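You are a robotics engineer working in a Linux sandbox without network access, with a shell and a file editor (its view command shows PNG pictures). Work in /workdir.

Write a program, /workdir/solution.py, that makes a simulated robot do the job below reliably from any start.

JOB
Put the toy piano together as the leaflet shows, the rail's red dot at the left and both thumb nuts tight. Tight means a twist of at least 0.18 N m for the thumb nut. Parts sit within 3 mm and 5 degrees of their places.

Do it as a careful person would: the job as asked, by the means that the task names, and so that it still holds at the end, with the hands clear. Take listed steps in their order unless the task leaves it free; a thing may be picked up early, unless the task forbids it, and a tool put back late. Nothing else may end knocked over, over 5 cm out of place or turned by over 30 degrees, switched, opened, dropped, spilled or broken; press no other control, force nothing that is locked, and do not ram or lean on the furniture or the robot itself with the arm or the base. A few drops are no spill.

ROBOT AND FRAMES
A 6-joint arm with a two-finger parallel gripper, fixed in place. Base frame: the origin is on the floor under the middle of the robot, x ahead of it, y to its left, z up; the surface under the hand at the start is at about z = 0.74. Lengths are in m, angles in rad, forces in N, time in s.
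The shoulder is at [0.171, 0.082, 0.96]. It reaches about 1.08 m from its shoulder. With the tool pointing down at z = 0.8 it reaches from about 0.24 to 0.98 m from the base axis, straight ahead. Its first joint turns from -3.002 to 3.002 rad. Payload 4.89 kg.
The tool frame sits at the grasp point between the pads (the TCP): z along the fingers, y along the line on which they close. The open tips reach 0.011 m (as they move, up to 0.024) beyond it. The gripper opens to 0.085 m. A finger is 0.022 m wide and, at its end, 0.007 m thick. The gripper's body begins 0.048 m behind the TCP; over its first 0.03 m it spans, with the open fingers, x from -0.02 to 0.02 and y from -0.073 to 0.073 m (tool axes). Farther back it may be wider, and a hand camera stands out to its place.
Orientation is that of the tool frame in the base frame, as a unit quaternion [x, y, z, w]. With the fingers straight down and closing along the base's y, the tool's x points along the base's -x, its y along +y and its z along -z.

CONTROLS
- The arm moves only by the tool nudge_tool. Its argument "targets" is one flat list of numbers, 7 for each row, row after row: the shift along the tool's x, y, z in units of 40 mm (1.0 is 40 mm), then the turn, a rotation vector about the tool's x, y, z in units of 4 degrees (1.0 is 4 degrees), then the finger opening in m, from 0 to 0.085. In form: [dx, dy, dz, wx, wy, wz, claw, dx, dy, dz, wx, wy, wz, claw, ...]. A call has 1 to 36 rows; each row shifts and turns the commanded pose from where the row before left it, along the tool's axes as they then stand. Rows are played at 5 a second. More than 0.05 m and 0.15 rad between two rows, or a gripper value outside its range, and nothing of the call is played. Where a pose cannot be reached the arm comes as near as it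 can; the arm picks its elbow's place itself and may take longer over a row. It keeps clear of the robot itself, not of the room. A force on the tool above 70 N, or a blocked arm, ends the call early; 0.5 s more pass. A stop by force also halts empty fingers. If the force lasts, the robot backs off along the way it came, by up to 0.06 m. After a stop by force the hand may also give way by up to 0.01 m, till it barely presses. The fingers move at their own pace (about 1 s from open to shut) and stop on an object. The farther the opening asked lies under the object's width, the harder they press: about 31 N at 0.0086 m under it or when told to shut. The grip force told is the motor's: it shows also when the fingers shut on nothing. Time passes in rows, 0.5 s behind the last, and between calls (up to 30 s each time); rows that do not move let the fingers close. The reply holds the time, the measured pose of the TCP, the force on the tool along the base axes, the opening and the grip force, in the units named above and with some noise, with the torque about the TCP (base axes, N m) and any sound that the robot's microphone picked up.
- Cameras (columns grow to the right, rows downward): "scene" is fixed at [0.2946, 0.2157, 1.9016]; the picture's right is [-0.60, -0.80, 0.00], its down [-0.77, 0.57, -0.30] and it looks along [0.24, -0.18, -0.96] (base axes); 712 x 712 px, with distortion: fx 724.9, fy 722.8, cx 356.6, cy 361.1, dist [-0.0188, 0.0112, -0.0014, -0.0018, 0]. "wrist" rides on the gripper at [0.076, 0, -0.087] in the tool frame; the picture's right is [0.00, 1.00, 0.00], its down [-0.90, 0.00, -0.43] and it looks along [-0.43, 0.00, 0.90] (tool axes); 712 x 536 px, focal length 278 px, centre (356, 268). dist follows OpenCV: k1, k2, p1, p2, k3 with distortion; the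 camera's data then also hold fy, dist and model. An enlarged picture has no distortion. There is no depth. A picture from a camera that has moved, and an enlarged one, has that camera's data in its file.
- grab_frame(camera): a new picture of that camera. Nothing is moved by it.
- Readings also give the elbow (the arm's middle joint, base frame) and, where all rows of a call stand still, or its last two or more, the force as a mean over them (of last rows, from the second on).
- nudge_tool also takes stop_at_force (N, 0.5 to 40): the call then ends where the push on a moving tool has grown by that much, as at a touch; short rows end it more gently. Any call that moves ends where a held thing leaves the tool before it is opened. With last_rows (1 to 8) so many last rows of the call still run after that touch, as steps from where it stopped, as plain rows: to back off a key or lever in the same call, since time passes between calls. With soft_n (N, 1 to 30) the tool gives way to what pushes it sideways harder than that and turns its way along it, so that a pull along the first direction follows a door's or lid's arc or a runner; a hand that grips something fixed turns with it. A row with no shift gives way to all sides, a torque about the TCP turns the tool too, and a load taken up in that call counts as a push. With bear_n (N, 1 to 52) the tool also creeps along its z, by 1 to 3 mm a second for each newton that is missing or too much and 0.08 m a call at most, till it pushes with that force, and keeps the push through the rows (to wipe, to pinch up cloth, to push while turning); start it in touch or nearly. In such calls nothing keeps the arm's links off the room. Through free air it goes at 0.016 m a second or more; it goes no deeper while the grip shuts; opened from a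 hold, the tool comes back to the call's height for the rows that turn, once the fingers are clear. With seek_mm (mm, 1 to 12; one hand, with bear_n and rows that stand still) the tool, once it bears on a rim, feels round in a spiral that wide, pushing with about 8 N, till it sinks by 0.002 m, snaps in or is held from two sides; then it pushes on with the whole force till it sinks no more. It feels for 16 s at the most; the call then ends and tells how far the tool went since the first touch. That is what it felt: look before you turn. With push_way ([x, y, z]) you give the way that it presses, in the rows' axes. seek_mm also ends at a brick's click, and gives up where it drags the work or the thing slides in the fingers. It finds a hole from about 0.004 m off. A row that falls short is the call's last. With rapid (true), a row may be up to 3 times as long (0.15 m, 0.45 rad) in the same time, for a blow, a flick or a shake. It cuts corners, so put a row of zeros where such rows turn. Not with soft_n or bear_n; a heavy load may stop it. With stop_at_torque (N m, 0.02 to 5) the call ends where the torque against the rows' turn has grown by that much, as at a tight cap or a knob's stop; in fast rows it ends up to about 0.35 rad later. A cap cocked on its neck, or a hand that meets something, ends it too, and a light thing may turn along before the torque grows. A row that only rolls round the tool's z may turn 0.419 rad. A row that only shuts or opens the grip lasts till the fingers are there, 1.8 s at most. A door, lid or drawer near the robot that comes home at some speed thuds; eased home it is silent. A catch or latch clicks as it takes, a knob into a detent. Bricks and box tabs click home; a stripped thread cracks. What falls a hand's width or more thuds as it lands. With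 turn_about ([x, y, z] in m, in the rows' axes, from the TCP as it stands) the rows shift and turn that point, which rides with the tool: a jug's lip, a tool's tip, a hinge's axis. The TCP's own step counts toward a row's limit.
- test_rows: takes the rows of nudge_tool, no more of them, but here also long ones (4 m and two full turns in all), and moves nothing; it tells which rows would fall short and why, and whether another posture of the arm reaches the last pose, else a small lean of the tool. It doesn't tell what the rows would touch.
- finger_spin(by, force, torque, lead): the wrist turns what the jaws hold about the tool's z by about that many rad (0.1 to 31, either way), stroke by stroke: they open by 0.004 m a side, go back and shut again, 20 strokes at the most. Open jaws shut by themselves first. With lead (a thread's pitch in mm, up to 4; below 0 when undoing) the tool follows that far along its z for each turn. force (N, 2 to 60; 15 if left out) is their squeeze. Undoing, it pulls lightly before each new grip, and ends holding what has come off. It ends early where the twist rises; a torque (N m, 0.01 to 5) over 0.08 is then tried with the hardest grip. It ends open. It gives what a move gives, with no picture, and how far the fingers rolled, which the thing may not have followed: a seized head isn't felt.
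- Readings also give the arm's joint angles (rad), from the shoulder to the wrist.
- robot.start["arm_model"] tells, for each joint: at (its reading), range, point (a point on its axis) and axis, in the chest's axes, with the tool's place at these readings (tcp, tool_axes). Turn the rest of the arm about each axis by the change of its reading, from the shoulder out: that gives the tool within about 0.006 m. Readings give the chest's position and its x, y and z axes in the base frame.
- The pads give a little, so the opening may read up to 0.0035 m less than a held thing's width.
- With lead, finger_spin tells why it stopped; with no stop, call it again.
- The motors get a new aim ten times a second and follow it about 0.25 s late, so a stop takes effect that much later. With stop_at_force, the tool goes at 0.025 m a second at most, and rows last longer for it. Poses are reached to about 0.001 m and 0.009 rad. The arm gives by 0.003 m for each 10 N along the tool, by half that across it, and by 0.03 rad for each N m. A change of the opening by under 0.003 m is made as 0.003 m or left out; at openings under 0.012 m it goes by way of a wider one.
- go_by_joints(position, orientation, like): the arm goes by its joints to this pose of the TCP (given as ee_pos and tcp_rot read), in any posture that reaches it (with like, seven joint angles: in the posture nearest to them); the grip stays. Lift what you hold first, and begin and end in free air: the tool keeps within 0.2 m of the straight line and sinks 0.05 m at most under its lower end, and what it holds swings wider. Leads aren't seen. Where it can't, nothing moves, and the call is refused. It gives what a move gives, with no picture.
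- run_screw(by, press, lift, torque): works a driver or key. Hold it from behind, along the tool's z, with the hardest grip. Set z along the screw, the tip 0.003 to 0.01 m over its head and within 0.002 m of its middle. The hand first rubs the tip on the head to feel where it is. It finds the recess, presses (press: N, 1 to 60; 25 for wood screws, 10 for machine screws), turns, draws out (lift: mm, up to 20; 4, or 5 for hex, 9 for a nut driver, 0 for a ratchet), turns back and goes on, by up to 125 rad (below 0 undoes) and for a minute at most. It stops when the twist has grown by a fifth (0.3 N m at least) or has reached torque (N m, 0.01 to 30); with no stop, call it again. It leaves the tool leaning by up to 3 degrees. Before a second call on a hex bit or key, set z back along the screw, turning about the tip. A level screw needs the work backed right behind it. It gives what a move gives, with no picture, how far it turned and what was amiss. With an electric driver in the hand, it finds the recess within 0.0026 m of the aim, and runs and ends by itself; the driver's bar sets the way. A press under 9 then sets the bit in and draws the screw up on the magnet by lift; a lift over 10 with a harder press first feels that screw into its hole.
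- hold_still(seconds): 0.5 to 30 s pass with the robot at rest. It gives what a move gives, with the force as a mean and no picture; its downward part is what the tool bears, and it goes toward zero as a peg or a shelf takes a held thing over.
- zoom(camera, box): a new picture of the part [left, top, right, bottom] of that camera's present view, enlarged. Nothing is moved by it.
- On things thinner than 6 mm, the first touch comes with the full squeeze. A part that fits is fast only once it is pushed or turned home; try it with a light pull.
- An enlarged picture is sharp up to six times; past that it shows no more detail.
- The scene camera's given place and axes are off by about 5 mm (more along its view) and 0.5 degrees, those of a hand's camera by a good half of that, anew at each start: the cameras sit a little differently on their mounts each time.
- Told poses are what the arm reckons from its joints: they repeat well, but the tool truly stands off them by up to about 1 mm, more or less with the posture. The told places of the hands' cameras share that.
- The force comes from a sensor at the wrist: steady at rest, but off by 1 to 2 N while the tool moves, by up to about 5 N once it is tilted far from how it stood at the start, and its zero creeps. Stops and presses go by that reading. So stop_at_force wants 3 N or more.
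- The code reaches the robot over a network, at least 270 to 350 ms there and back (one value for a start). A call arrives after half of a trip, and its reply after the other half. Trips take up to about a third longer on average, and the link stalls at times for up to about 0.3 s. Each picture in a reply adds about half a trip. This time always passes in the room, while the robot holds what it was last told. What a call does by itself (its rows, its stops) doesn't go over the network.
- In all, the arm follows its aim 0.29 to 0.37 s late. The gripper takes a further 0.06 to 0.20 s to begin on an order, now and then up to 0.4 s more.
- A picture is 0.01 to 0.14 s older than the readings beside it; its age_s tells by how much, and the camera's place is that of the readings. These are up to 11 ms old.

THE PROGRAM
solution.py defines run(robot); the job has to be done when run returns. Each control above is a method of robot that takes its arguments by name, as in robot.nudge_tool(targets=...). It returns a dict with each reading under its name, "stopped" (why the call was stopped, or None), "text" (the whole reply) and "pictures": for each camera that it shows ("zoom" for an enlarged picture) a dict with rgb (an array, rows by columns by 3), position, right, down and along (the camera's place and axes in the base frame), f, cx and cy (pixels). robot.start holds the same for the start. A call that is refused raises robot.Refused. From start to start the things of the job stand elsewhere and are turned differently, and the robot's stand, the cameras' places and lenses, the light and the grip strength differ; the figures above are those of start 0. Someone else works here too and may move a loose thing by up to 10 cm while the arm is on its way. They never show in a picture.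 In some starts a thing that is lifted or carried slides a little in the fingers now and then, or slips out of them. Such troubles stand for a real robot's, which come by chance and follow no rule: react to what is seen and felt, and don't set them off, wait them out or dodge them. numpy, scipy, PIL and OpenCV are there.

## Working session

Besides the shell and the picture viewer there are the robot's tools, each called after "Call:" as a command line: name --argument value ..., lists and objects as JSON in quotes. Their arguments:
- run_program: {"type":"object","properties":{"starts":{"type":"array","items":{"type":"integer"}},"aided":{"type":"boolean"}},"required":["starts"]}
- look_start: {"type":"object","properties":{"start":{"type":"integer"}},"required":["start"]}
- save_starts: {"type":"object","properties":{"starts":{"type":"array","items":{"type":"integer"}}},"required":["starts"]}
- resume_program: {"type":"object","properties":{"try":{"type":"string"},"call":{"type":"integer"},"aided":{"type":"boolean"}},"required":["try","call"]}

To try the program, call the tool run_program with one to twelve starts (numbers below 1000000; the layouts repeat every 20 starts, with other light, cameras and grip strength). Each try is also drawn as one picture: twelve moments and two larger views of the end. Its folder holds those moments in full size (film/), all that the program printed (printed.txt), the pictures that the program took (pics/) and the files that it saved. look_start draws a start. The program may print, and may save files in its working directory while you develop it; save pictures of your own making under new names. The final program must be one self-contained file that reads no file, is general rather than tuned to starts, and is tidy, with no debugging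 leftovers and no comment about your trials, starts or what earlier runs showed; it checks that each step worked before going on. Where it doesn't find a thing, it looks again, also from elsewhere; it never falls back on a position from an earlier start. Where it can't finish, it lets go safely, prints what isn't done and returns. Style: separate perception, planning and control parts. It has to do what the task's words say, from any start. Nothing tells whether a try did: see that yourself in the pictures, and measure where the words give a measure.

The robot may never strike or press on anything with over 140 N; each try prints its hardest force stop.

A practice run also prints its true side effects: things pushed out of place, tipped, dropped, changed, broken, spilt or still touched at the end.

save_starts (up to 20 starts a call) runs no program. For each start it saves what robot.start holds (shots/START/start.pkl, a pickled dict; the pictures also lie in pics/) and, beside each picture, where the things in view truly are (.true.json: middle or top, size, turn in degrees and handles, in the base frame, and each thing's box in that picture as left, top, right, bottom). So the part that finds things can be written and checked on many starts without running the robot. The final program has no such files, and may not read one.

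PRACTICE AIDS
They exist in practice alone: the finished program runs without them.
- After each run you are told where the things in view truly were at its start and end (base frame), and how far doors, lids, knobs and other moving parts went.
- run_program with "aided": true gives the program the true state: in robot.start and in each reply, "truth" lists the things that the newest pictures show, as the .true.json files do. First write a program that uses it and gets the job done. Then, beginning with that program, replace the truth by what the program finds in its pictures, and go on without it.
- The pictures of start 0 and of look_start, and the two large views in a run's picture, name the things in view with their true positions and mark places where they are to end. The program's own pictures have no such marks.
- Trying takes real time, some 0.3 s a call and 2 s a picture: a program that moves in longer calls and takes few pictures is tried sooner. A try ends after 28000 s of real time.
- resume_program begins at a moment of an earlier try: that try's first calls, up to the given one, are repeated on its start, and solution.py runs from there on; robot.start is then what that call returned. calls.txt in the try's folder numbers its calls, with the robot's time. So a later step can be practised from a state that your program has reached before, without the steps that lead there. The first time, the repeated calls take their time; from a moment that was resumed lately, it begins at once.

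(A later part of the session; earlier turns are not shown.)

```bash
cd /workdir/dev; cat src/d1_routes.py src/e_control.py
```

```text
# =============================================================================
# Planning: reach, clearance, routes and grips.
# =============================================================================

class Kinematics:
    """The arm's joint model, as the robot tells it."""

    MARGIN = np.array([0.1, 0.1, -0.01, 0.25, 0.1, 0.1, 0.05])

    def __init__(self, start):
        model, chest = start["arm_model"], np.array(start["chest position"])
        self.rest = np.array(model["at"])
        self.points = 1000 * (np.array(model["point"]) + chest)
        self.axes = np.array(model["axis"], float)
        self.tool = pose(1000 * (model["tcp"] + chest), nearest_rotation(np.array(model["tool_axes"]).T))
        self.lowest, self.highest = np.array(model["range"]).T

    def forward(self, joints):
        """The tool's pose and every joint's point and axis."""
        turns = Rotation.from_rotvec(self.axes * (joints - self.rest)[:, None]).as_matrix()
        chain, points, axes = np.eye(4), [], []
        for point, axis, rotation in zip(self.points, self.axes, turns):
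            points.append(carry(chain, point))
            axes.append(chain[:3, :3] @ axis)
            chain = chain @ pose(point - rotation @ point, rotation)
        return chain @ self.tool, np.array(points), np.array(axes)

    def bearing(self, position):
        return heading(position - self.points[0])

    def solve(self, tool, near=None):
        """Joint angles for a tool pose, or None. On the way from near, the joints may come closer to their stops."""
        joints, margin = (self.rest.copy(), self.MARGIN) if near is None else (near.copy(), 0.3 * self.MARGIN - 0.02)
        if near is None:
            swing = wrapped(self.bearing(tool[:3, 3]) - self.bearing(self.tool[:3, 3]))
            roll = heading(tool[:3, 1]) - heading(self.tool[:3, 1])
            joints[[0, 6]] += np.radians([swing, wrapped(swing - roll)])
        for _ in range(25):
            reached, points, axes = self.forward(joints)
            twist = Rotation.from_matrix(tool[:3, :3] @ reached[:3, :3].T).as_rotvec()
            error = np.r_[(tool[:3, 3] - reached[:3, 3]) / 400, twist]
            if np.abs(error).max() < 1e-3:
                if near is None:
                    joints[6] = np.radians(wrapped(np.degrees(joints[6])))
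                return joints if (np.minimum(joints - self.lowest, self.highest - joints) >= margin).all() else None
            jacobian = np.hstack([np.cross(axes, reached[:3, 3] - points) / 400, axes]).T
            change = jacobian.T @ np.linalg.solve(jacobian @ jacobian.T + 1e-3 * np.eye(6), error)
            joints += change / max(1, np.abs(change).max() / 0.5)
        return None

    def wrist(self, joints):
        """Points along the wrist's links."""
        points = self.forward(joints)[1]
        over_tool = points[6] + 100 * unit(points[6] - self.forward(joints)[0][:3, 3])
        chain = [points[4] + 150 * unit(points[3] - points[4]), points[4], points[5], over_tool]
        return np.vstack([np.linspace(a, b, 4) for a, b in zip(chain, chain[1:])])


def gap(a, b, enough):
    """The distance between two bodies, negative where they overlap; at most enough."""
    least = enough
    for one, other in ((a, b), (b, a)):
        points = carry(inverse(other.pose) @ one.pose, one.shape.points)
        points = points[((points > other.shape.low - least) & (points < other.shape.high + least)).all(axis=1)]
        if len(points):
            least = min(least, other.shape.distance(points).min())
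    return least


def clearance(body, obstacles, enough):
    least = enough
    for obstacle in obstacles:
        if np.linalg.norm(body.middle - obstacle.middle) < body.shape.radius + obstacle.shape.radius + enough:
            least = min(least, gap(body, obstacle, enough))
    return least


def between(start, end, count):
    """Poses on the straight way from start, which is left out, to end."""
    twist = difference(start, end)[3:]
    return [pose(start[:3, 3] + t * (end[:3, 3] - start[:3, 3]), (start @ step(np.r_[0, 0, 0, t * twist]))[:3, :3])
            for t in np.arange(1, count + 1) / count]


def raised(tool, height):
    return shift(z=height) @ tool


def hanging(position, facing, lean=0.0):
    """The tool pointing down, its camera looking toward the heading facing; lean swings the fingers that way."""
    return pose(position) @ turn(Z, facing) @ turn(Y, 180 - lean)


class Router:
    """Finds the lowest way up, across and down that the joints allow and that keeps clear of things."""

    ROOM, SAG = 10.0, 8.0
    WRIST_RADIUS = 62.0

    def __init__(self, kinematics):
        self.kinematics = kinematics

    def room(self, tool, opening, obstacles, load=None, enough=ROOM):
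        """Clearance of the hand and of its load, a body posed in the tool's axes that may have slid down a little."""
        least = clearance(hand_at(tool, opening), obstacles, enough)
        if load is not None:
            least = min(least, clearance(Body(load.kind, raised(tool @ load.pose, -self.SAG)), obstacles, enough))
        return least

    def wrist_clear(self, joints, obstacles):
        points = self.kinematics.wrist(joints)
        return all(obstacle.distance(points).min() > self.WRIST_RADIUS for obstacle in obstacles)

    def reaches(self, tool, obstacles):
        joints = self.kinematics.solve(tool)
        return joints is not None and self.wrist_clear(joints, obstacles)

    def across(self, start, end, roll):
        """Poses from start to end, the wrist rolling evenly by about roll degrees."""
        bearing = self.kinematics.bearing
        swing = wrapped(bearing(end[:3, 3]) - bearing(start[:3, 3]))
        unturned = pose(end[:3, 3], (turn(Z, roll - swing) @ end)[:3, :3])
        size = difference(start, unturned)
        count = int(max(np.linalg.norm(size[:3]) / 15, np.linalg.norm(size[3:]) / 5, abs(swing - roll) / 5)) + 1
        poses = []
        for k, tool in enumerate(between(start, unturned, count), 1):
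            yaw = wrapped(bearing(tool[:3, 3]) - bearing(start[:3, 3])) - roll * k / count
            poses.append(pose(tool[:3, 3], (turn(Z, yaw) @ tool)[:3, :3]))
        return poses

    def route(self, start, joints, end, opening, obstacles, load=None):
        """Legs (lists of poses) from start to end, or None."""
        goal = self.kinematics.solve(end)
        if goal is None:
            return None
        roll = np.degrees(goal[6] - joints[6])
        low = min(start[2, 3], end[2, 3])
        for level in low + np.array([0, 15, 30, 45, 65, 90, 120, 160, 210, 270]):
            top_start, top_end = self.lifted(start, joints, level), self.lifted(end, goal, level)
            legs = [between(start, top_start, 8), self.across(top_start, top_end, roll), between(top_end, end, 8)]
            slanting = [tool for leg in legs[::2] if np.ptp([tool[:2, 3] for tool in leg], axis=0).max() > 1 for tool in leg[1:-2]]
            if (all(self.room(tool, opening, obstacles, load) >= self.ROOM for tool in legs[1][:-1] + slanting)
                    and self.followable(legs, joints, obstacles)):
                return legs
        return None

    def lifted(self, tool, joints, level):
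        """The pose raised to the level and, at the edge of the reach, drawn in toward the shoulder."""
        inward = unit((self.kinematics.points[0] - tool[:3, 3]) * (1, 1, 0))
        tops = [pose(max(0, level - tool[2, 3]) * (Z + slope * inward)) @ tool for slope in (0, 0.25, 0.5, 0.9)]
        return next((top for top in tops if self.kinematics.solve(top, joints) is not None), tops[0])

    def followable(self, legs, joints, obstacles):
        for tool in itertools.chain(legs[0][-1:], legs[1][1::2], legs[2][-1:]):
            joints = self.kinematics.solve(tool, joints)
            if joints is None or not self.wrist_clear(joints, obstacles):
                return False
        return True


AIM_ROW = 165
CLEAR_VIEW = (136, 0, 576, 331)


def aimed(point, distance, facing, lean):
    """The tool pose from which the point shows in the middle of the picture's part that the fingers leave clear."""
    tool = hanging((0, 0, 0), facing, lean)
    sight = (tool @ CAMERA_MOUNT)[:3, :3] @ unit(np.array([0, AIM_ROW - CAMERA_CENTRE[1], CAMERA_FOCAL]))
    return pose(point - distance * sight - carry(tool, CAMERA_MOUNT[:3, 3])) @ tool


def framing(tool, points):
    """The region to enlarge so that the points fill the picture."""
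    local = carry(inverse(tool @ CAMERA_MOUNT), points)
    pixels = local[:, :2] / np.maximum(local[:, 2:], 1) * CAMERA_FOCAL + CAMERA_CENTRE
    whole = 2 * CAMERA_CENTRE
    low, high = np.clip([pixels.min(axis=0) - 18, pixels.max(axis=0) + 18], 0, whole)
    size = whole * max(*((high - low) / whole), 1 / 6)
    corner = np.clip((low + high - size) / 2, 0, whole - size)
    return np.r_[corner, corner + size]


# =============================================================================
# Control: the arm, the fingers and the hand's camera.
# =============================================================================

class Setback(Exception):
    """A step didn't go as planned."""


class Arm:
    """Plays poses as rows of nudge_tool and keeps the latest readings."""

    ROW_SHIFT, ROW_TURN, ROW_ROLL, CALL_ROWS = 46.0, 8.0, 22.0, 36

    def __init__(self, robot):
        self.robot = robot
        self.claw, self.hold, self.lens, self.offset = FULL_OPENING, None, Lens(), np.eye(4)
        self.read(robot.start)

    def call(self, control, **arguments):
        try:
            return getattr(self.robot, control)(**arguments)
        except self.robot.Refused as refusal:
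            raise Setback(f"{control} was refused: {refusal}") from refusal

    def read(self, reply):
        self.reading = pose(1000 * np.array(reply["ee_pos"]), Rotation.from_quat(reply["tcp_rot"]).as_matrix())
        self.tool, self.lead = self.reading @ self.offset, np.eye(4)
        self.joints = np.array(reply["joint angles"])
        self.opening = 1000 * reply["grip_width"]
        self.force, self.torque = np.array(reply["force"]), np.array(reply["torque"])
        self.stopped = reply["stopped"]
        if self.hold is not None and self.opening < self.hold - 2:
            self.hold = None
            raise Setback("the part slipped out of the fingers")

    @property
    def aim(self):
        """The pose that the next row starts from. The arm lands with some scatter, so a miss is only half made up for."""
        return self.tool @ self.lead

    def play(self, poses, claws=None, **options):
        """One row for each pose. Tells whether all rows ran."""
        claws = [self.claw] * len(poses) if claws is None else claws
        rows = [np.r_[difference(a, b) / (40, 40, 40, 4, 4, 4), claw / 1000]
                for a, b, claw in zip([self.aim] + poses, poses, claws)]
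        self.claw = claws[-1]
        for start in range(0, len(rows), self.CALL_ROWS):
            targets = np.ravel(rows[start:start + self.CALL_ROWS]).tolist()
            self.read(self.call("nudge_tool", targets=targets, **options))
            if self.stopped:
                return False
        miss = difference(self.tool, poses[-1])
        self.lead = step(miss / 2 * (np.abs(miss).max() < 1.5))
        return True

    def paced(self, start, leg, pace):
        """Rows along a leg that speed up and slow down, at up to pace times the longest row."""
        poses = [start] + leg
        steps = np.array([difference(a, b) for a, b in zip(poses, leg)])
        effort = np.maximum(np.linalg.norm(steps[:, :3], axis=1) / self.ROW_SHIFT,
                            np.linalg.norm(steps[:, 3:], axis=1) / self.ROW_TURN) / pace
        done = np.r_[0, np.cumsum(effort + 1e-9)]
        if done[-1] < 1e-3:
            return []
        for count in itertools.count(1):
            speeds = np.minimum(1, 0.35 * np.minimum(np.arange(count) + 1, count - np.arange(count)))
            if speeds.sum() >= done[-1]:
                break
        places = np.interp(np.cumsum(speeds) / speeds.sum() * done[-1], done, np.arange(len(done)))
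        indices = np.minimum(places.astype(int), len(leg) - 1)
        return [poses[k] @ step((place - k) * steps[k]) for k, place in zip(indices, places)]

    def travel(self, legs, pace=1.0, claw=None):
        """Follows the legs; the fingers go to claw once the first leg is behind."""
        rows, claws, start = [], [], self.tool
        for leg in legs:
            rows += self.paced(start, leg, pace)
            claws += [self.claw if claw is None or leg is legs[0] else claw] * (len(rows) - len(claws))
            start = leg[-1]
        if claw is not None and abs(claw - self.claw) > 1:
            waits = max(0, 5 - claws.count(claw))
            rows, claws = rows + [start] * waits, claws + [claw] * waits
        return self.play(rows, claws) if rows else True

    def move(self, target, pace=1.0):
        return self.travel([between(self.tool, target, 8)], pace)

    def settle(self, target, tolerance, points=((0, 0, 0),), tries=3):
        """Corrects the pose until the points, given in the tool's axes, are within tolerance of their level places."""
        for _ in range(tries):
            errors = (carry(self.tool, points) - carry(target, points)) * (1, 1, 0.5)
            if np.linalg.norm(errors, axis=1).max() < tolerance:
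                return True
            self.play([target])
        return False

    def feel(self, target, force, stride):
        """Goes straight to the target in short rows. Tells whether it got there without meeting that force."""
        size = difference(self.tool, target)
        count = int(max(np.linalg.norm(size[:3]) / stride, np.linalg.norm(size[3:]) / 2)) + 1
        return self.play(between(self.tool, target, count), stop_at_force=force)

    def grip(self, opening):
        self.hold = None
        self.play([self.aim], [np.clip(opening, 0, FULL_OPENING)])

    def grasp(self, width):
        """Squeezes a thing of that width. Tells whether the fingers stopped on it."""
        self.grip(width - 9)
        self.hold = self.opening if width - 4.5 < self.opening < width + 2 else None
        return self.hold is not None

    def strokes(self, count, sweep, shut, wide, torque):
        """Rolls forward with the fingers shut and back with them wide, count times, or till the twist reaches torque."""
        angles = np.linspace(0, sweep, int(sweep / self.ROW_ROLL) + 2)
        stroke = [(angle, shut) for angle in angles] + [(angle, wide) for angle in angles[::-1]]
        angles, claws = zip(*(stroke * count)[:-len(angles)])
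        return self.play([self.aim @ turn(Z, angle) for angle in angles], claws, stop_at_torque=torque)

    def tighten(self, sweep, pitch, torque):
        """One stroke that ends with open fingers. Tells whether the twist rose to torque."""
        self.read(self.call("finger_spin", by=float(np.radians(sweep)), lead=pitch, torque=torque))
        self.claw = self.opening
        return "torque asked" in (self.stopped or "")

    def photograph(self, region=None, opening=None):
        """A view from the hand's camera. From here on the tool's pose is reckoned from that view's."""
        if region is None:
            picture = self.call("grab_frame", camera="wrist")["pictures"]["wrist"]
        else:
            picture = self.call("zoom", camera="wrist", box=[round(edge) for edge in region])["pictures"]["zoom"]
        view = View(picture, self.opening if opening is None else opening, self.lens)
        self.offset, self.tool = inverse(self.reading) @ view.tool, view.tool
        return view
```

```bash
cd /workdir/dev; cat src/d2_grips.py
```

```text
WHITE_ORDER = [WHITE_KEYS[k] for k in (0, 1, 2, 0, 1, 1, 2, 3)]
STEPS = ([(f"white key {k + 1}", kind, shift((k - 3.5) * KEY_PITCH, PIN_ROW, FELT_TOP)) for k, kind in enumerate(WHITE_ORDER)]
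         + [(f"sharp key {k + 1}", "sharp key", shift(gap * KEY_PITCH, PIN_ROW, FELT_TOP))
            for k, gap in enumerate((-3, -2, 0, 1, 2))]
         + [("rail", "rail", shift(0, PIN_ROW, CHEEK_TOP))]
         + [(f"{side} thumb nut", "thumb nut", shift(x, PIN_ROW, RAIL_TOP)) for side, x in (("left", -STUD_X), ("right", STUD_X))]
         + [("music rest", "music rest", shift(0, SLOT_Y, LID_TOP))])


def insertion(kind):
    """How a part goes in: the points to aim; their heights when just clear, to go for, and low enough; its play."""
    if kind in WHITE_KEYS:
        return np.array([(0, 0, 0), (0, -89, 0)]), 19, 12.8, 14.6, 0.6
    return {"sharp key": (np.array([(0, 0, 0), (0, -51, 0)]), 19, 11.5, 13, 0.5),
            "rail": (np.array([(-STUD_X, 0, 0), (STUD_X, 0, 0)]), 29, 18, 20.5, 0.7),
            "thumb nut": (np.zeros((1, 3)), 15, 2, 9, 0.9),
            "music rest": (np.array([(-55, 0, 0), (55, 0, 0)]), 15, 2, 5, 1.1)}[kind]


class Bench:
    """What is known of the things on the table."""

    def __init__(self):
        self.case, self.mat, self.stand = None, None, None
        self.loose, self.seated, self.outline = [], [], SHAPES["case"]

    def add_seated(self, kind, place):
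        self.seated.append((kind, place))
        self.outline = self.outline.joined(SHAPES[kind], place)

    @property
    def piano(self):
        """The case with all that is seated in it, as one body."""
        return Body("case", self.case.pose, self.outline)

    @property
    def strays(self):
        """The loose parts that lie on the piano."""
        return [part for part in self.loose if stands_over(self.case, part.middle)]

    def missing(self, family):
        known = [kind for kind, _ in self.seated] + [body.kind for body in self.loose]
        return family.count - sum(kind in family.kinds for kind in known)

    @property
    def complete(self):
        return not any(self.missing(family) > 0 for family in FAMILIES)

    def seat(self, kind, place):
        return Body(kind, self.case.pose @ place)

    def solids(self, without=()):
        """The things that can hide one another."""
        things = [self.case, *(self.seat(*seated) for seated in self.seated), *self.loose, self.stand]
        return [thing for thing in things if thing and thing not in without]

    def witness(self, views):
        return Witness(views, self.solids(), self.mat)

    def obstacles(self, without=()):
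        """All that the hand has to keep clear of. The leaflet leans back from behind the mat and the parts."""
        if self.case is None:
            return []
        ground = (self.mat or self.case).pose
        corners = carry(inverse(ground), np.vstack([body.corners for body in self.solids()]))
        foot = max(SHAPES["mat"].high[1], corners[corners[:, 0] > 0, 1].max()) + 5
        fixed = [Body("pins", self.case.pose), Body("table", ground), Body("leaflet", ground @ shift(y=foot))]
        return self.solids(without) + fixed + [self.mat] * bool(self.mat)


class Grip:
    """The tool's pose in a part's axes while it holds the part, and the part's width between the pads."""

    def __init__(self, tool, width):
        self.tool, self.width = tool, width

    @classmethod
    def at(cls, tip, closing, approach, width):
        return cls(pose(tip - approach * tip_reach(width), np.c_[np.cross(closing, approach), closing, approach]), width)


def fitting_grips(kind):
    """The grips in which a part can go to its seat, the handiest first."""
    def from_above(tips, closing, width, leans=(0,)):
        return [Grip.at(np.array(tip) + 8 * abs(np.sin(np.radians(lean))) * Z, side * closing,
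                        carry(turn(closing, lean), -Z), width) for lean in leans for tip in tips for side in (-1, 1)]

    if kind in WHITE_KEYS:
        return from_above([(0, -77, 6.5), (0, -77, 10.8), (0, -92, 10.8)], X, 22.2, (0, 12, -12))
    if kind == "sharp key":
        return from_above([(0, -30, 13), (0, -30, 20), (0, -48, 20)], X, 10.8, (0, 12, -12))
    if kind == "rail":
        return [Grip.at(np.array([side * 104, 0, 8.5]), side * Y, carry(turn(Y, side * lean), -Z), 25.8)
                for lean in (38, 48) for side in (1, -1)]
    if kind == "thumb nut":
        return from_above([(0, 0, 5.5)], X, 25.2)[:1]
    return [Grip.at(np.array([-side * 22, 0, 55]), side * Y, carry(turn(Y, side * lean), -Z), 6.0)
            for lean in (0, 12, -12) for side in (1, -1)]


def pinches(kind):
    """Boxes within a part whose two faces across an axis the pads can bear on: (axis, low corner, high corner)."""
    if kind in WHITE_KEYS:
        tail = SHAPES[kind].solids[-1].corners
        left, right = tail[:, 0].min(), tail[:, 0].max()
        return [(0, (-11.1, -108, 0), (11.1, -66, 16.8)), (0, (left, -52, 0), (right, 11.9, 16.8)),
                (2, (-11, -108, 0), (11, -66, 16.8)), (2, (-5.5, -66, 0), (5.5, 0, 16.8))]
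    if kind == "sharp key":
        return [(0, (-5.4, -63, 0), (5.4, -15, 27.8)), (1, (-5.4, -63.4, 0), (5.4, 11.9, 16.8))]
    if kind == "rail":
        return [(1, (-118, -12.9, 0), (118, 12.9, 13.8))]
    if kind == "thumb nut":
        return [(0, (-12.6, -3.5, 4.5), (12.6, 3.5, 15.5))]
    return [(1, (-55, -3, 20), (55, 3, 70))]


def stances(kind):
    """The part's axes that may point up when it is set down, the most useful first."""
    return [Z] + {"sharp key": [X, -X], "thumb nut": [Y, -Y]}.get(kind, [Y] * (kind in WHITE_KEYS))


def alike(body):
    """The body in each pose in which it is just the same."""
    angles = range(0, 360, 30) if body.kind == "thumb nut" else [0]
    return [Body(body.kind, body.pose @ turn(Z, angle)) for angle in angles]


def turning_grips(kind, ups):
    """Grips that keep the pads off the ground whichever of the part's directions in ups points up, the best first."""
    shape, ranked = SHAPES[kind], []
    for axis, low, high in pinches(kind):
        closing, low, high = np.eye(3)[axis], np.array(low), np.array(high)
        if np.abs(ups @ closing).max() > 0.35:
            continue

        def spread_over(margin, spacing):
            counts = np.minimum(30, (high - low + 2 * margin) / spacing).astype(int) + 1
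            lines = [np.linspace(a - margin, b + margin, count) for a, b, count in zip(low, high, counts)]
            lines[axis] = [(low[axis] + high[axis]) / 2]
            return box(*lines)

        face, width = spread_over(0, 1.0), (high - low)[axis]
        area = np.prod(high - low) / width
        for angle in range(0, 360, 9):
            approach = carry(turn(closing, angle), np.roll(closing, 1))
            steepness, aside = (ups @ -approach).min(), np.cross(closing, approach)
            if steepness < 0.57:
                continue
            tips = spread_over(6, 0.7)
            dip = 11 * np.abs(ups @ aside) + (width / 2 + 7) * np.abs(ups @ closing)
            tips = tips[(tips @ ups.T - dip > (shape.corners @ ups.T).min(axis=0) + 2).all(axis=1)]
            behind, beside = ((tips @ way)[:, None] - face @ way for way in (approach, aside))
            covered = (behind > 0) & (behind < 30) & (np.abs(beside) < 11)
            share = covered.mean(axis=1)
            off_middle = np.linalg.norm(covered @ face / np.maximum(covered.sum(axis=1), 1)[:, None] - shape.middle, axis=1)
            off_pad = np.abs((beside * covered).sum(axis=1)) / np.maximum(covered.sum(axis=1), 1)
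            score = np.minimum(share * area, 160) / 160 + steepness - off_middle / 150 - off_pad / 100
            score[share * area < min(30, area / 2)] = -np.inf
            sections = np.floor((tips - shape.middle)[:, (high - low).argmax()] / 5 + 0.5)
            for section in np.unique(sections[np.isfinite(score)]):
                best = np.where(sections == section, score, -np.inf).argmax()
                ranked += [(score[best], Grip.at(tips[best], side * closing, approach, width)) for side in (1, -1)]
    return [grip for _, grip in sorted(ranked, key=operator.itemgetter(0), reverse=True)]


class Plan:
    """How to take a part, and where to put it down if it can't go straight to its seat."""

    def __init__(self, body, grip, tool, opening):
        self.body, self.grip, self.tool, self.opening, self.spot = body, grip, tool, opening, None


class Planner:
    """Chooses grips and places that are within reach and leave the hand room."""

    STAND_OFF, GREATEST_DROP = 55.0, 13.5
    PATIENCE = 15.0  # seconds of computing for each way of taking a part

    def __init__(self, router, bench):
        self.router, self.bench = router, bench
        self.final_grips = []

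    def approach(self, body, grip, obstacles, roll=0):
        """The widest way for the hand to come to the grip or leave it, leaning sideways by roll, or None."""
        tips = shift(z=tip_reach(grip.width) - 3)
        tool = body.pose @ grip.tool @ tips @ turn(X, roll) @ inverse(tips)
        way = [tool @ shift(z=-back) for back in (0, 10, 25, self.STAND_OFF)]
        if tool[2, 2] > -0.5 or self.router.room(tool, grip.width, obstacles, enough=1.5) < 1.2:
            return None
        if not all(self.router.reaches(place, obstacles) for place in way[::3]):
            return None
        for margin in (9, 6, 4):
            opening = min(FULL_OPENING, grip.width + 2 * margin)
            if all(self.router.room(place, opening, [body, *obstacles], enough=2) >= 2 for place in way):
                return Plan(body, grip, tool, opening)
        return None

    def can_seat(self, seat, grip):
        """Whether the hand can bring a part low enough over its seat in that grip, and open there."""
        tool, obstacles = seat.pose @ grip.tool, self.bench.obstacles(without=self.bench.strays)
        lowest = raised(tool, max(self.GREATEST_DROP if "key" in seat.kind else 0, insertion(seat.kind)[2]))
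        return (all(self.router.reaches(raised(tool, height), obstacles) for height in (0, 45))
                and all(self.router.room(lowest, grip.width + wider, obstacles, enough=1) > 0.7 for wider in (0, 5)))

    def straight_to(self, seat, part, obstacles, rolls):
        """A plan that takes the part to its seat in one grip, or None."""
        for grip, roll in itertools.product(self.final_grips * (part.kind == seat.kind), rolls):
            bodies = [body for body in alike(part) if abs((body.pose @ grip.tool)[2, 1]) < 0.3]
            plan = first(self.approach(body, grip, obstacles, roll) for body in self.handiest(bodies, grip))
            if plan:
                return plan
        return None

    def handiest(self, bodies, grip):
        """The poses in the order of how plainly the camera sees the part, and how little the wrist has to turn."""
        def awkwardness(body):
            tool = body.pose @ grip.tool
            eye, outward = carry(tool @ shift(z=-self.STAND_OFF), CAMERA_MOUNT[:3, 3]), unit(tool[:3, 3] * (1, 1, 0))
            hidden = np.any([other.hides(eye, carry(body.pose, body.shape.points[::8]), 0)
                             for other in self.bench.solids() if other.kind != body.kind], axis=0).mean()
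            return 8 * hidden + 4 * abs(tool[2, 1]) + tool[:3, 0] @ outward / 4

        return sorted(bodies, key=awkwardness)

    def by_way_of_table(self, seat, part, obstacles, rolls):
        """A plan that sets the part down in the open, upright or nearer to upright, or None."""
        for up in stances(part.kind):
            deadline = time.process_time() + self.PATIENCE
            for body in sorted(alike(part), key=lambda body: abs(body.pose[2, 0]))[:6]:
                if up[2] == 0 and body.pose[2, :3] @ up > 0.7:
                    continue
                for grip, roll in itertools.product(turning_grips(body.kind, np.array([body.pose[2, :3], up])), rolls):
                    plan = time.process_time() < deadline and self.approach(body, grip, obstacles, roll)
                    if plan:
                        plan.spot = self.free_spot(seat, body, grip, up, obstacles)
                        if plan.spot:
                            return plan
        return None

    def free_spot(self, seat, body, grip, up, obstacles):
        """The part standing on the bare table before the mat, where that grip can leave it, or None."""
        mat = self.bench.mat
        level = pose(axes=Rotation.align_vectors([Z], [body.pose[:3, :3] @ up])[0].as_matrix() @ body.pose[:3, :3])
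        places = carry(mat.pose, box(range(-330, 331, 55), (-190, -240), [-MAT_THICKNESS]))
        standing = [thing for thing in obstacles if thing.kind != "table"]
        middle = (body.middle + 2 * self.bench.case.middle) / 3
        for place in sorted(places, key=lambda place: np.linalg.norm(place - middle)):
            for angle in (0, 45, -45, 90, -90, 135, -135, 180):
                spot = Body(body.kind, pose(place) @ turn(Z, angle) @ level @ pose(-body.shape.middle))
                spot.pose = raised(spot.pose, place[2] - spot.corners[:, 2].min())
                if clearance(spot, standing, 30) >= 30 and self.approach(spot, grip, obstacles):
                    if seat is None or up[2] == 0 or seat.kind != spot.kind or self.straight_to(seat, spot, obstacles, [0]):
                        return spot
        return None

    def resting_place(self, body, grip):
        """Where a part that is held in that grip can be left, or None."""
        if body.kind == "music rest" and self.bench.stand:
            return Body(body.kind, self.bench.stand.pose)
        up = max(np.vstack([np.eye(3), -np.eye(3)]), key=lambda axis: body.pose[2, :3] @ axis)
        return self.free_spot(None, body, grip, up, self.bench.obstacles())

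    def next_move(self, seat):
        """The loose part to take next for a seat and the plan for it, or None."""
        self.final_grips = [grip for grip in fitting_grips(seat.kind) if self.can_seat(seat, grip)]
        parts = sorted((part for part in self.bench.loose if part.kind == seat.kind),
                       key=lambda part: np.linalg.norm(part.middle - seat.middle) + 150 * doubtful(part))
        parts = self.bench.strays or parts or [part for part in self.bench.loose if part.kind in family_of(seat.kind).kinds and part.pose[2, 2] < 0.7]
        for rolls, way, part in itertools.product(([0], [9, -9]), (self.straight_to, self.by_way_of_table), parts):
            plan = way(seat, part, self.bench.obstacles(without=[part]), rolls)
            if plan:
                return part, plan
        for part in parts:
            beside = [other for other in self.bench.loose if other is not part and other.kind != "music rest"]
            for other in sorted(beside, key=lambda other: gap(part, other, 60)):
                plan = gap(part, other, 60) < 45 and self.by_way_of_table(
                    None, other, self.bench.obstacles(without=[other]), [0, 9, -9])
                if plan:
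                    return other, plan
        return None
```

```bash
cd /workdir/dev; cat src/f_job.py
```

```text
class Carrier:
    """Takes the hand, and the part in it, about the bench."""

    def __init__(self, robot):
        self.arm, self.router = Arm(robot), Router(Kinematics(robot.start))
        self.bench, self.load, self.width = Bench(), None, None

    @property
    def held(self):
        """The load where it is now."""
        return Body(self.load.kind, self.arm.tool @ self.load.pose)

    def try_to_go(self, target, claw=None):
        """Tells whether there was a route."""
        arm = self.arm
        opening = self.width if self.load else max(arm.opening, claw or 0)
        legs = self.router.route(arm.tool, arm.joints, target, opening, self.bench.obstacles(), self.load)
        if legs and not arm.travel(legs, 0.7 if self.load else 1.0, claw):
            raise Setback(f"stopped on the way: {arm.stopped}")
        return bool(legs)

    def go(self, target, claw=None):
        if not self.try_to_go(target, claw):
            raise Setback("there is no route")

    def photograph(self, points):
        """An enlarged view of the points."""
        return self.arm.photograph(framing(self.arm.tool, points), self.width)

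    def view_from_afar(self, point, distance, facing, lean):
        """Brings the camera to bear on a point, that way or else from the robot's side. Tells whether it could."""
        outward, obstacles = self.router.kinematics.bearing(point), self.bench.obstacles()
        ways = ((facing, lean), (facing + 20, lean), (outward, 8), (outward, 18), (outward, 30))
        tools = (aimed(point, distance + farther, *way) for way in ways for farther in (0, 45, 90))
        return any(self.router.room(tool, FULL_OPENING, obstacles, enough=25) >= 25
                   and self.try_to_go(tool, FULL_OPENING) for tool in tools)

    def views_around(self, points, distance, ways):
        """Enlarged views of the points from each way (degrees aside from the player's side, lean) that is open."""
        middle, facing = (points.min(axis=0) + points.max(axis=0)) / 2, heading(self.bench.case.pose[:3, 1])
        views = [self.photograph(points) for aside, lean in ways
                 if self.view_from_afar(middle, distance, facing + aside, lean)]
        if not views:
            raise Setback("the camera can't be brought to bear")
        return views


# =============================================================================
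# The job: looking for the parts, fitting them, and what to do after a setback.
# =============================================================================

class Scout:
    """Looks for things and keeps the bench up to date."""

    STATIONS = [(x, y, 0) for y, xs in ((-230, (-390, -130, 130, 390)), (-80, (480, 240, -240, -480)),
                                        (70, (-390, -190, 190, 390))) for x in xs]
    THREE_SIDES = ((0, 0), (-60, 28), (60, 28))

    def __init__(self, carrier):
        self.carrier, self.arm, self.bench = carrier, carrier.arm, carrier.bench
        self.survey_ways = itertools.cycle(((0, -5), (45, 8), (-45, 8)))

    def spot_case(self):
        """The case as seen from high up, or None."""
        views = []
        for bearing in (-25, -70, 20, 65):
            if self.carrier.view_from_afar(carry(turn(Z, bearing), (650, 0, TABLE_HEIGHT)), 600, bearing, -5):
                views.append(self.arm.photograph())
                case = find_case(views)
                if case:
                    return case
        return None

    def find_piano(self):
        """Measures the case, and the lens with it, from five sides."""
        bench = self.bench
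        for attempt in range(3):
            if attempt or bench.case is None:
                bench.case = self.spot_case() or bench.case
            if bench.case:
                views = self.carrier.views_around(bench.case.corners, 280, ((0, 5), (-65, 10), (0, 28), (65, 10), (0, -17)))
                bench.case = calibrate(bench.case, views, bench.solids()[1:], self.arm.lens)
                note("case", merit(bench.case, views, bench.solids()[1:]), difference(np.eye(4), self.arm.lens.offset))
                if merit(bench.case, views, bench.solids()[1:]) > LIKELY:
                    return
        raise Setback("the piano's case wasn't found")

    def survey(self):
        """Looks over the whole bench for the loose parts, each time from another side, and closely at doubtful ones."""
        bench, views = self.bench, []
        aside, lean = next(self.survey_ways)
        for station in carry(bench.case.pose, self.STATIONS):
            if self.carrier.view_from_afar(station, 330, heading(bench.case.pose[:3, 1]) + aside, lean):
                views.append(self.arm.photograph(CLEAR_VIEW))
        bench.mat = bench.mat or find_mat(views, bench.case)
        self.update(list(bench.loose), Chart(bench.case.pose, (-580, 580), (-340, 170), 1.5), views)
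        for body in list(bench.loose):
            if body in bench.loose and doubtful(body):
                self.inspect(body.middle, 45)
        bench.stand = bench.stand or first(stand for body in bench.loose for stand in with_stand(body))

    def inspect(self, point, radius):
        """Looks closely, from three sides, at what lies within radius of a point."""
        bench = self.bench
        ground = bench.case.pose @ pose(carry(inverse(bench.case.pose), point) * (1, 1, 0))
        near = [body for body in bench.loose if np.linalg.norm((body.middle - point)[:2]) < radius]
        scene = np.vstack([carry(ground, prism(ring(0, 0, radius + 30), [10], 2))] + [body.corners for body in near])
        views = self.carrier.views_around(scene, 160 + radius, self.THREE_SIDES)
        self.update(near, Chart(ground, (-radius - 70, radius + 70), (-radius - 70, radius + 70), 1.5), views)

    def update(self, bodies, chart, views):
        """Checks the known bodies against the views, then searches the chart for the missing and the doubtful."""
        bench, doubts = self.bench, []
        for body in bodies:
            bench.loose.remove(body)
            near = best_views(body.middle, views, bench.solids(), 3)
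            seen = recheck(body, near, bench.solids()) if near else body
            if seen:
                (doubts if doubtful(seen) else bench.loose).append(seen)
        for family in FAMILIES:
            count = bench.missing(family)
            if count > 0:
                others = bench.solids(without=[bench.stand] * ("music rest" in family.kinds))
                believed = [body for body in doubts if body.kind in family.kinds]
                found = find_parts(family, count, chart, views, bench.mat, others, believed)
                bench.loose += found
                note("found", len(found), "of", count, *[(b.kind[:5], b.worth, carry(inverse(bench.case.pose), b.middle).round(), b.pose[2, :3]) for b in found if count < 2 or doubtful(b)])

    def look_at_seat(self, seat):
        """The part at a seat as it is seen from here or, in doubt, from three sides more; None if it isn't seen."""
        views, solids = [self.carrier.photograph(seat.corners)], self.bench.solids()
        found = find_at_seat(seat, views, solids)
        note("  check", found and (found.worth, difference(seat.pose, found.pose)))
        if found is None or not is_home(found, seat):
            views += self.carrier.views_around(seat.corners, 200, self.THREE_SIDES)
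            found = find_at_seat(seat, views, solids)
            note("  check again", found and (found.worth, difference(seat.pose, found.pose)))
        return found


class Fitter:
    """Takes parts and puts them in their places."""

    THREAD_PITCH, NUT_TORQUE = 1.0, 0.28
    AIMS = ((0, 0), (0, 0), (0, 0), (1, 0), (-1, 0), (0, 1), (0, -1), (0, 0), (2, 0), (-2, 0), (0, 2), (0, -2))

    def __init__(self, carrier):
        self.carrier, self.arm, self.bench = carrier, carrier.arm, carrier.bench
        self.planner = Planner(carrier.router, self.bench)
        self.scene = None

    def fetch(self, seat):
        """Ends holding a part for the seat. Keeps in scene the place where it last dealt with a part."""
        for _ in range(8):
            self.scene = None
            move = self.planner.next_move(seat)
            if move is None:
                raise Setback(f"there is no {seat.kind} that can be taken")
            part, plan = move
            self.scene = part.middle
            self.carrier.go(plan.tool @ shift(z=-Planner.STAND_OFF), plan.opening)
            view = self.carrier.photograph(part.corners)
            self.bench.loose.remove(part)
            seen = recheck(part, [view], self.bench.solids())
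            note("seen", seen and (seen.kind, seen.worth, difference(part.pose, seen.pose)), plan.spot and plan.spot.pose[2, :3], plan.opening - plan.grip.width)
            if seen is None:
                raise Setback(f"the {part.kind} isn't where it was")
            same = min(alike(seen), key=lambda body: np.abs(difference(plan.body.pose, body.pose)[3:]).max())
            if not agree(same, plan.body, 10):
                self.bench.loose.append(seen)
                continue
            self.take(same, plan.grip, same.pose @ inverse(plan.body.pose) @ plan.tool)
            if plan.spot is None:
                return
            self.set_down(plan.spot)
        raise Setback(f"couldn't get hold of a {seat.kind}")

    def take(self, body, grip, tool):
        arm, carrier = self.arm, self.carrier
        arm.move(tool @ shift(z=-22), 0.6)
        arm.settle(tool @ shift(z=-22), 0.9)
        views, solids = [carrier.photograph(body.corners)], self.bench.solids()
        still = fit(body, views, solids, (1.5, 1.5, 0.5, 0.5, 0.5, 1), 5)
        note("  still", merit(still, views, solids), difference(body.pose, still.pose))
        if merit(still, views, solids) < 0.4:
            raise Setback(f"the {body.kind} has been moved")
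        if not arm.feel(tool, 8, 5):
            arm.move(arm.tool @ shift(z=-40), 0.5)
            raise Setback("the fingers met something")
        arm.settle(tool, 0.9)
        off = difference(tool, arm.tool) * (1, 0, 1, 0, 1, 0)
        if not arm.grasp(grip.width):
            note("take", off, arm.opening - grip.width, arm.force)
            arm.grip(arm.opening + 10)
            arm.move(arm.tool @ shift(z=-40), 0.5)
            raise Setback("the grip failed")
        note("take", off, arm.opening - grip.width, arm.force)
        carrier.load, carrier.width = Body(body.kind, inverse(grip.tool @ step(off))), grip.width
        if not arm.move(raised(arm.tool, 25), 0.3):
            raise Setback(f"stopped on lifting: {arm.stopped}")

    def measure_load(self):
        """Finds how the load sits in the hand. Gives the view, which shows what is around the load too."""
        carrier = self.carrier
        view = carrier.photograph(np.vstack([carrier.held.corners + offset for offset in box((-25, 25), (-25, 25), (-20, 0))]))
        held, solids = carrier.held, self.bench.solids()
        pads = self.arm.tool @ shift(z=tip_reach(carrier.width) - 3)
        found = search(held, [view], solids, (2.5, 0.5, 1.5, 1.5, 3, 1), pads)
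        note("  held", found.worth, difference(pads, found.pose @ inverse(held.pose) @ pads), self.arm.force)
        if found.worth < LIKELY:
            found = search(held, [view], solids, (6, 0.5, 5, 2, 12, 1), pads, 24)
            note("  held again", found.worth, difference(pads, found.pose @ inverse(held.pose) @ pads))
        if found.worth < 0.4:
            raise Setback(f"the {held.kind} isn't seen in the hand")
        carrier.load = Body(held.kind, inverse(self.arm.tool) @ found.pose)
        return view

    def measure_case(self, view):
        """Finds where the case stands now, from the view or, if that shows too little, from higher up."""
        carrier, bench = self.carrier, self.bench
        others = [carrier.held, *bench.solids()[1:]]
        case = fit(bench.case, [view], others, (1.5, 1.5, 0.3, 0.02, 0.02, 0.3), 4)
        note("  case", merit(case, [view], others), difference(bench.case.pose, case.pose))
        if merit(case, [view], others) < LIKELY:
            self.arm.move(raised(self.arm.tool, 55), 0.5)
            view, others = self.arm.photograph(None, carrier.width), [carrier.held, *bench.solids()[1:]]
            case = search(bench.case, [view], others, (2.5, 2.5, 0.3, 0.02, 0.02, 0.7), pose(bench.case.middle), 6)
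            note("  case again", case.worth, difference(bench.case.pose, case.pose))
            if case.worth < 0.35:
                raise Setback("the case isn't where it was")
        bench.case = case

    def let_go(self, margin):
        """Opens the fingers by margin a side and draws them back."""
        arm, carrier = self.arm, self.carrier
        self.scene = carrier.held.middle
        arm.grip(carrier.width + 2 * margin)
        carrier.load = carrier.width = None
        arm.move(arm.tool @ shift(z=-45), 0.4)

    def set_down(self, spot, measured=True):
        """Leaves the load in the pose of spot, and sees how it has come to lie."""
        arm, carrier = self.arm, self.carrier
        carrier.go(raised(spot.pose @ inverse(carrier.load.pose), 25))
        if measured:
            self.measure_load()
        tool = spot.pose @ inverse(carrier.load.pose)
        touched = not (arm.feel(raised(tool, 6), 4, 4) and arm.feel(raised(tool, -2), 4, 1))
        note("  down", touched, difference(spot.pose, carrier.held.pose), arm.force)
        self.let_go(5)
        seen = recheck(spot, [carrier.photograph(spot.corners)], self.bench.solids())
        note("  lies", seen and (seen.kind, seen.worth, difference(spot.pose, seen.pose)))
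        if seen is None:
            raise Setback(f"the {spot.kind} didn't stay as it was put down")
        self.bench.loose.append(seen)

    def put_aside(self):
        """Frees the hand: at a free spot if there is one, else on whatever is below."""
        arm, carrier = self.arm, self.carrier
        spot = self.planner.resting_place(carrier.held, Grip(inverse(carrier.load.pose), carrier.width))
        if spot and carrier.try_to_go(raised(spot.pose @ inverse(carrier.load.pose), 25)):
            self.set_down(spot, measured=False)
        else:
            arm.feel(raised(arm.tool, -400), 4, 4)
            self.let_go(5)

    def lower_into(self, place):
        """Lowers the load onto its pins or into its slot, trying anew whenever it lands on an edge."""
        arm, carrier, bench = self.arm, self.carrier, self.bench
        holes, entry, goal, enough, play = insertion(carrier.load.kind)

        def over(height, aside=(0, 0)):
            return bench.case.pose @ place @ shift(*(play * np.array(aside)), height) @ inverse(carrier.load.pose)

        carrier.go(over(entry + 12))
        for attempt, aside in enumerate(self.AIMS):
            if attempt % 2 == 0:
                self.measure_case(self.measure_load())
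            if arm.tool[2, 3] > over(entry + 5)[2, 3]:
                arm.move(over(entry + 12), 0.5)
                arm.feel(over(entry, aside), 6, 4)
            n = CALLS[0]
            ok = arm.settle(over(entry, aside), 0.5, carry(carrier.load.pose, holes), 8)
            free = arm.feel(over(goal, aside), 5, 2)
            note("  low", ok, CALLS[0] - n, free, carry(inverse(bench.case.pose @ place) @ carrier.held.pose, holes) - holes, arm.force, arm.torque)
            if carry(inverse(bench.case.pose @ place) @ carrier.held.pose, holes)[:, 2].max() < enough:
                return
            arm.move(over(entry + 1, aside), 0.3)
        raise Setback(f"the {carrier.load.kind} doesn't go in")

    def screw_down(self, place):
        """Lets go of the nut on its stud, runs it down in light strokes that spare the piano's back, and tightens it."""
        arm, carrier = self.arm, self.carrier
        seat, grip = self.bench.case.pose @ place, fitting_grips("thumb nut")[0]
        height, middle = difference(seat, carrier.held.pose)[2], -10 * np.sign(place[0, 3])
        self.scene, carrier.load, carrier.width = carrier.held.middle, None, None

        def open_at(roll):
            tool = raised(seat @ grip.tool, max(0, height)) @ turn(Z, roll)
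            arm.grip(grip.width + 6)
            arm.move(tool)
            arm.settle(tool, 0.7, tries=2)

        for _ in range(20):
            open_at(middle - 30)
            ran_free = arm.strokes(4, 60, grip.width - 3, grip.width + 6.5, 0.13)
            note("  strokes", ran_free, height, difference(seat @ grip.tool, arm.tool), arm.opening, arm.force, arm.torque * 100)
            height -= self.THREAD_PITCH * (4 if ran_free else 2) / 6
            if not ran_free:
                open_at(middle - 15)
                tight = arm.tighten(28, self.THREAD_PITCH, self.NUT_TORQUE)
                note("  tighten", tight, difference(seat @ grip.tool, arm.tool), arm.stopped)
                if tight:
                    arm.move(raised(seat @ grip.tool, 45), 0.4)
                    return
        open_at(0)
        arm.move(raised(seat @ grip.tool, 45), 0.4)
        raise Setback("the thumb nut doesn't get tight")


class Job:
    """The leaflet's steps in their order, each one checked and, after a setback, tried again."""

    TRIES = 6

    def __init__(self, robot):
        self.carrier = Carrier(robot)
        self.arm, self.bench = self.carrier.arm, self.carrier.bench
        self.scout, self.fitter = Scout(self.carrier), Fitter(self.carrier)

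    def take_stock(self, surveys):
        self.scout.find_piano()
        for _ in range(surveys):
            self.scout.survey()
            if self.bench.complete:
                return

    def fit_part(self, kind, place):
        bench, fitter = self.bench, self.fitter
        fitter.fetch(bench.seat(kind, raised(place, 12 * (kind == "thumb nut"))))
        fitter.lower_into(place)
        if kind == "thumb nut":
            fitter.screw_down(place)
        else:
            fitter.let_go(2.5)
        seat = bench.seat(kind, place)
        found = self.scout.look_at_seat(seat)
        if found is None or not is_home(found, seat):
            bench.loose += [found] * bool(found)
            raise Setback(f"the {kind} isn't home")
        bench.seated.append((kind, place))

    def free_hand(self):
        """Puts down what is held. Tells where a part was last dealt with, if anywhere."""
        carrier = self.carrier
        if carrier.load and self.arm.hold is None:
            self.fitter.scene, carrier.load, carrier.width = carrier.held.middle, None, None
        self.arm.move(raised(self.arm.tool, 40), 0.4)
        if carrier.load:
            self.fitter.put_aside()
        return self.fitter.scene

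    def recover(self, thoroughly):
        scene = self.free_hand()
        if scene is not None:
            self.scout.inspect(scene, 110)
        if scene is None or thoroughly or not self.bench.complete:
            self.take_stock(1)

    def carry_out(self, kind, place):
        """Tells whether the step was done."""
        for attempt in range(self.TRIES):
            try:
                if attempt:
                    self.recover(thoroughly=attempt % 3 == 0)
                self.fit_part(kind, place)
                return True
            except Setback as setback:
                print(f"Setback with the {kind}: {setback}")
                note("SETBACK", setback)
        return False

    def withdraw(self):
        self.free_hand()
        self.arm.move(raised(self.arm.tool, 60), 0.6)


def run(robot):
    job = Job(robot)
    try:
        job.take_stock(2)
        dump(job.carrier, "survey")
        for _, kind, place in STEPS:
            note("==", _)
            if not job.carry_out(kind, place):
                break
            dump(job.carrier, len(job.bench.seated))
        job.withdraw()
    except Setback as setback:
        print(f"Gave up: {setback}")
    left = [name for name, _, _ in STEPS[len(job.bench.seated):]]
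    print("Not done: " + ", ".join(left) if left else "The piano is put together.")
```

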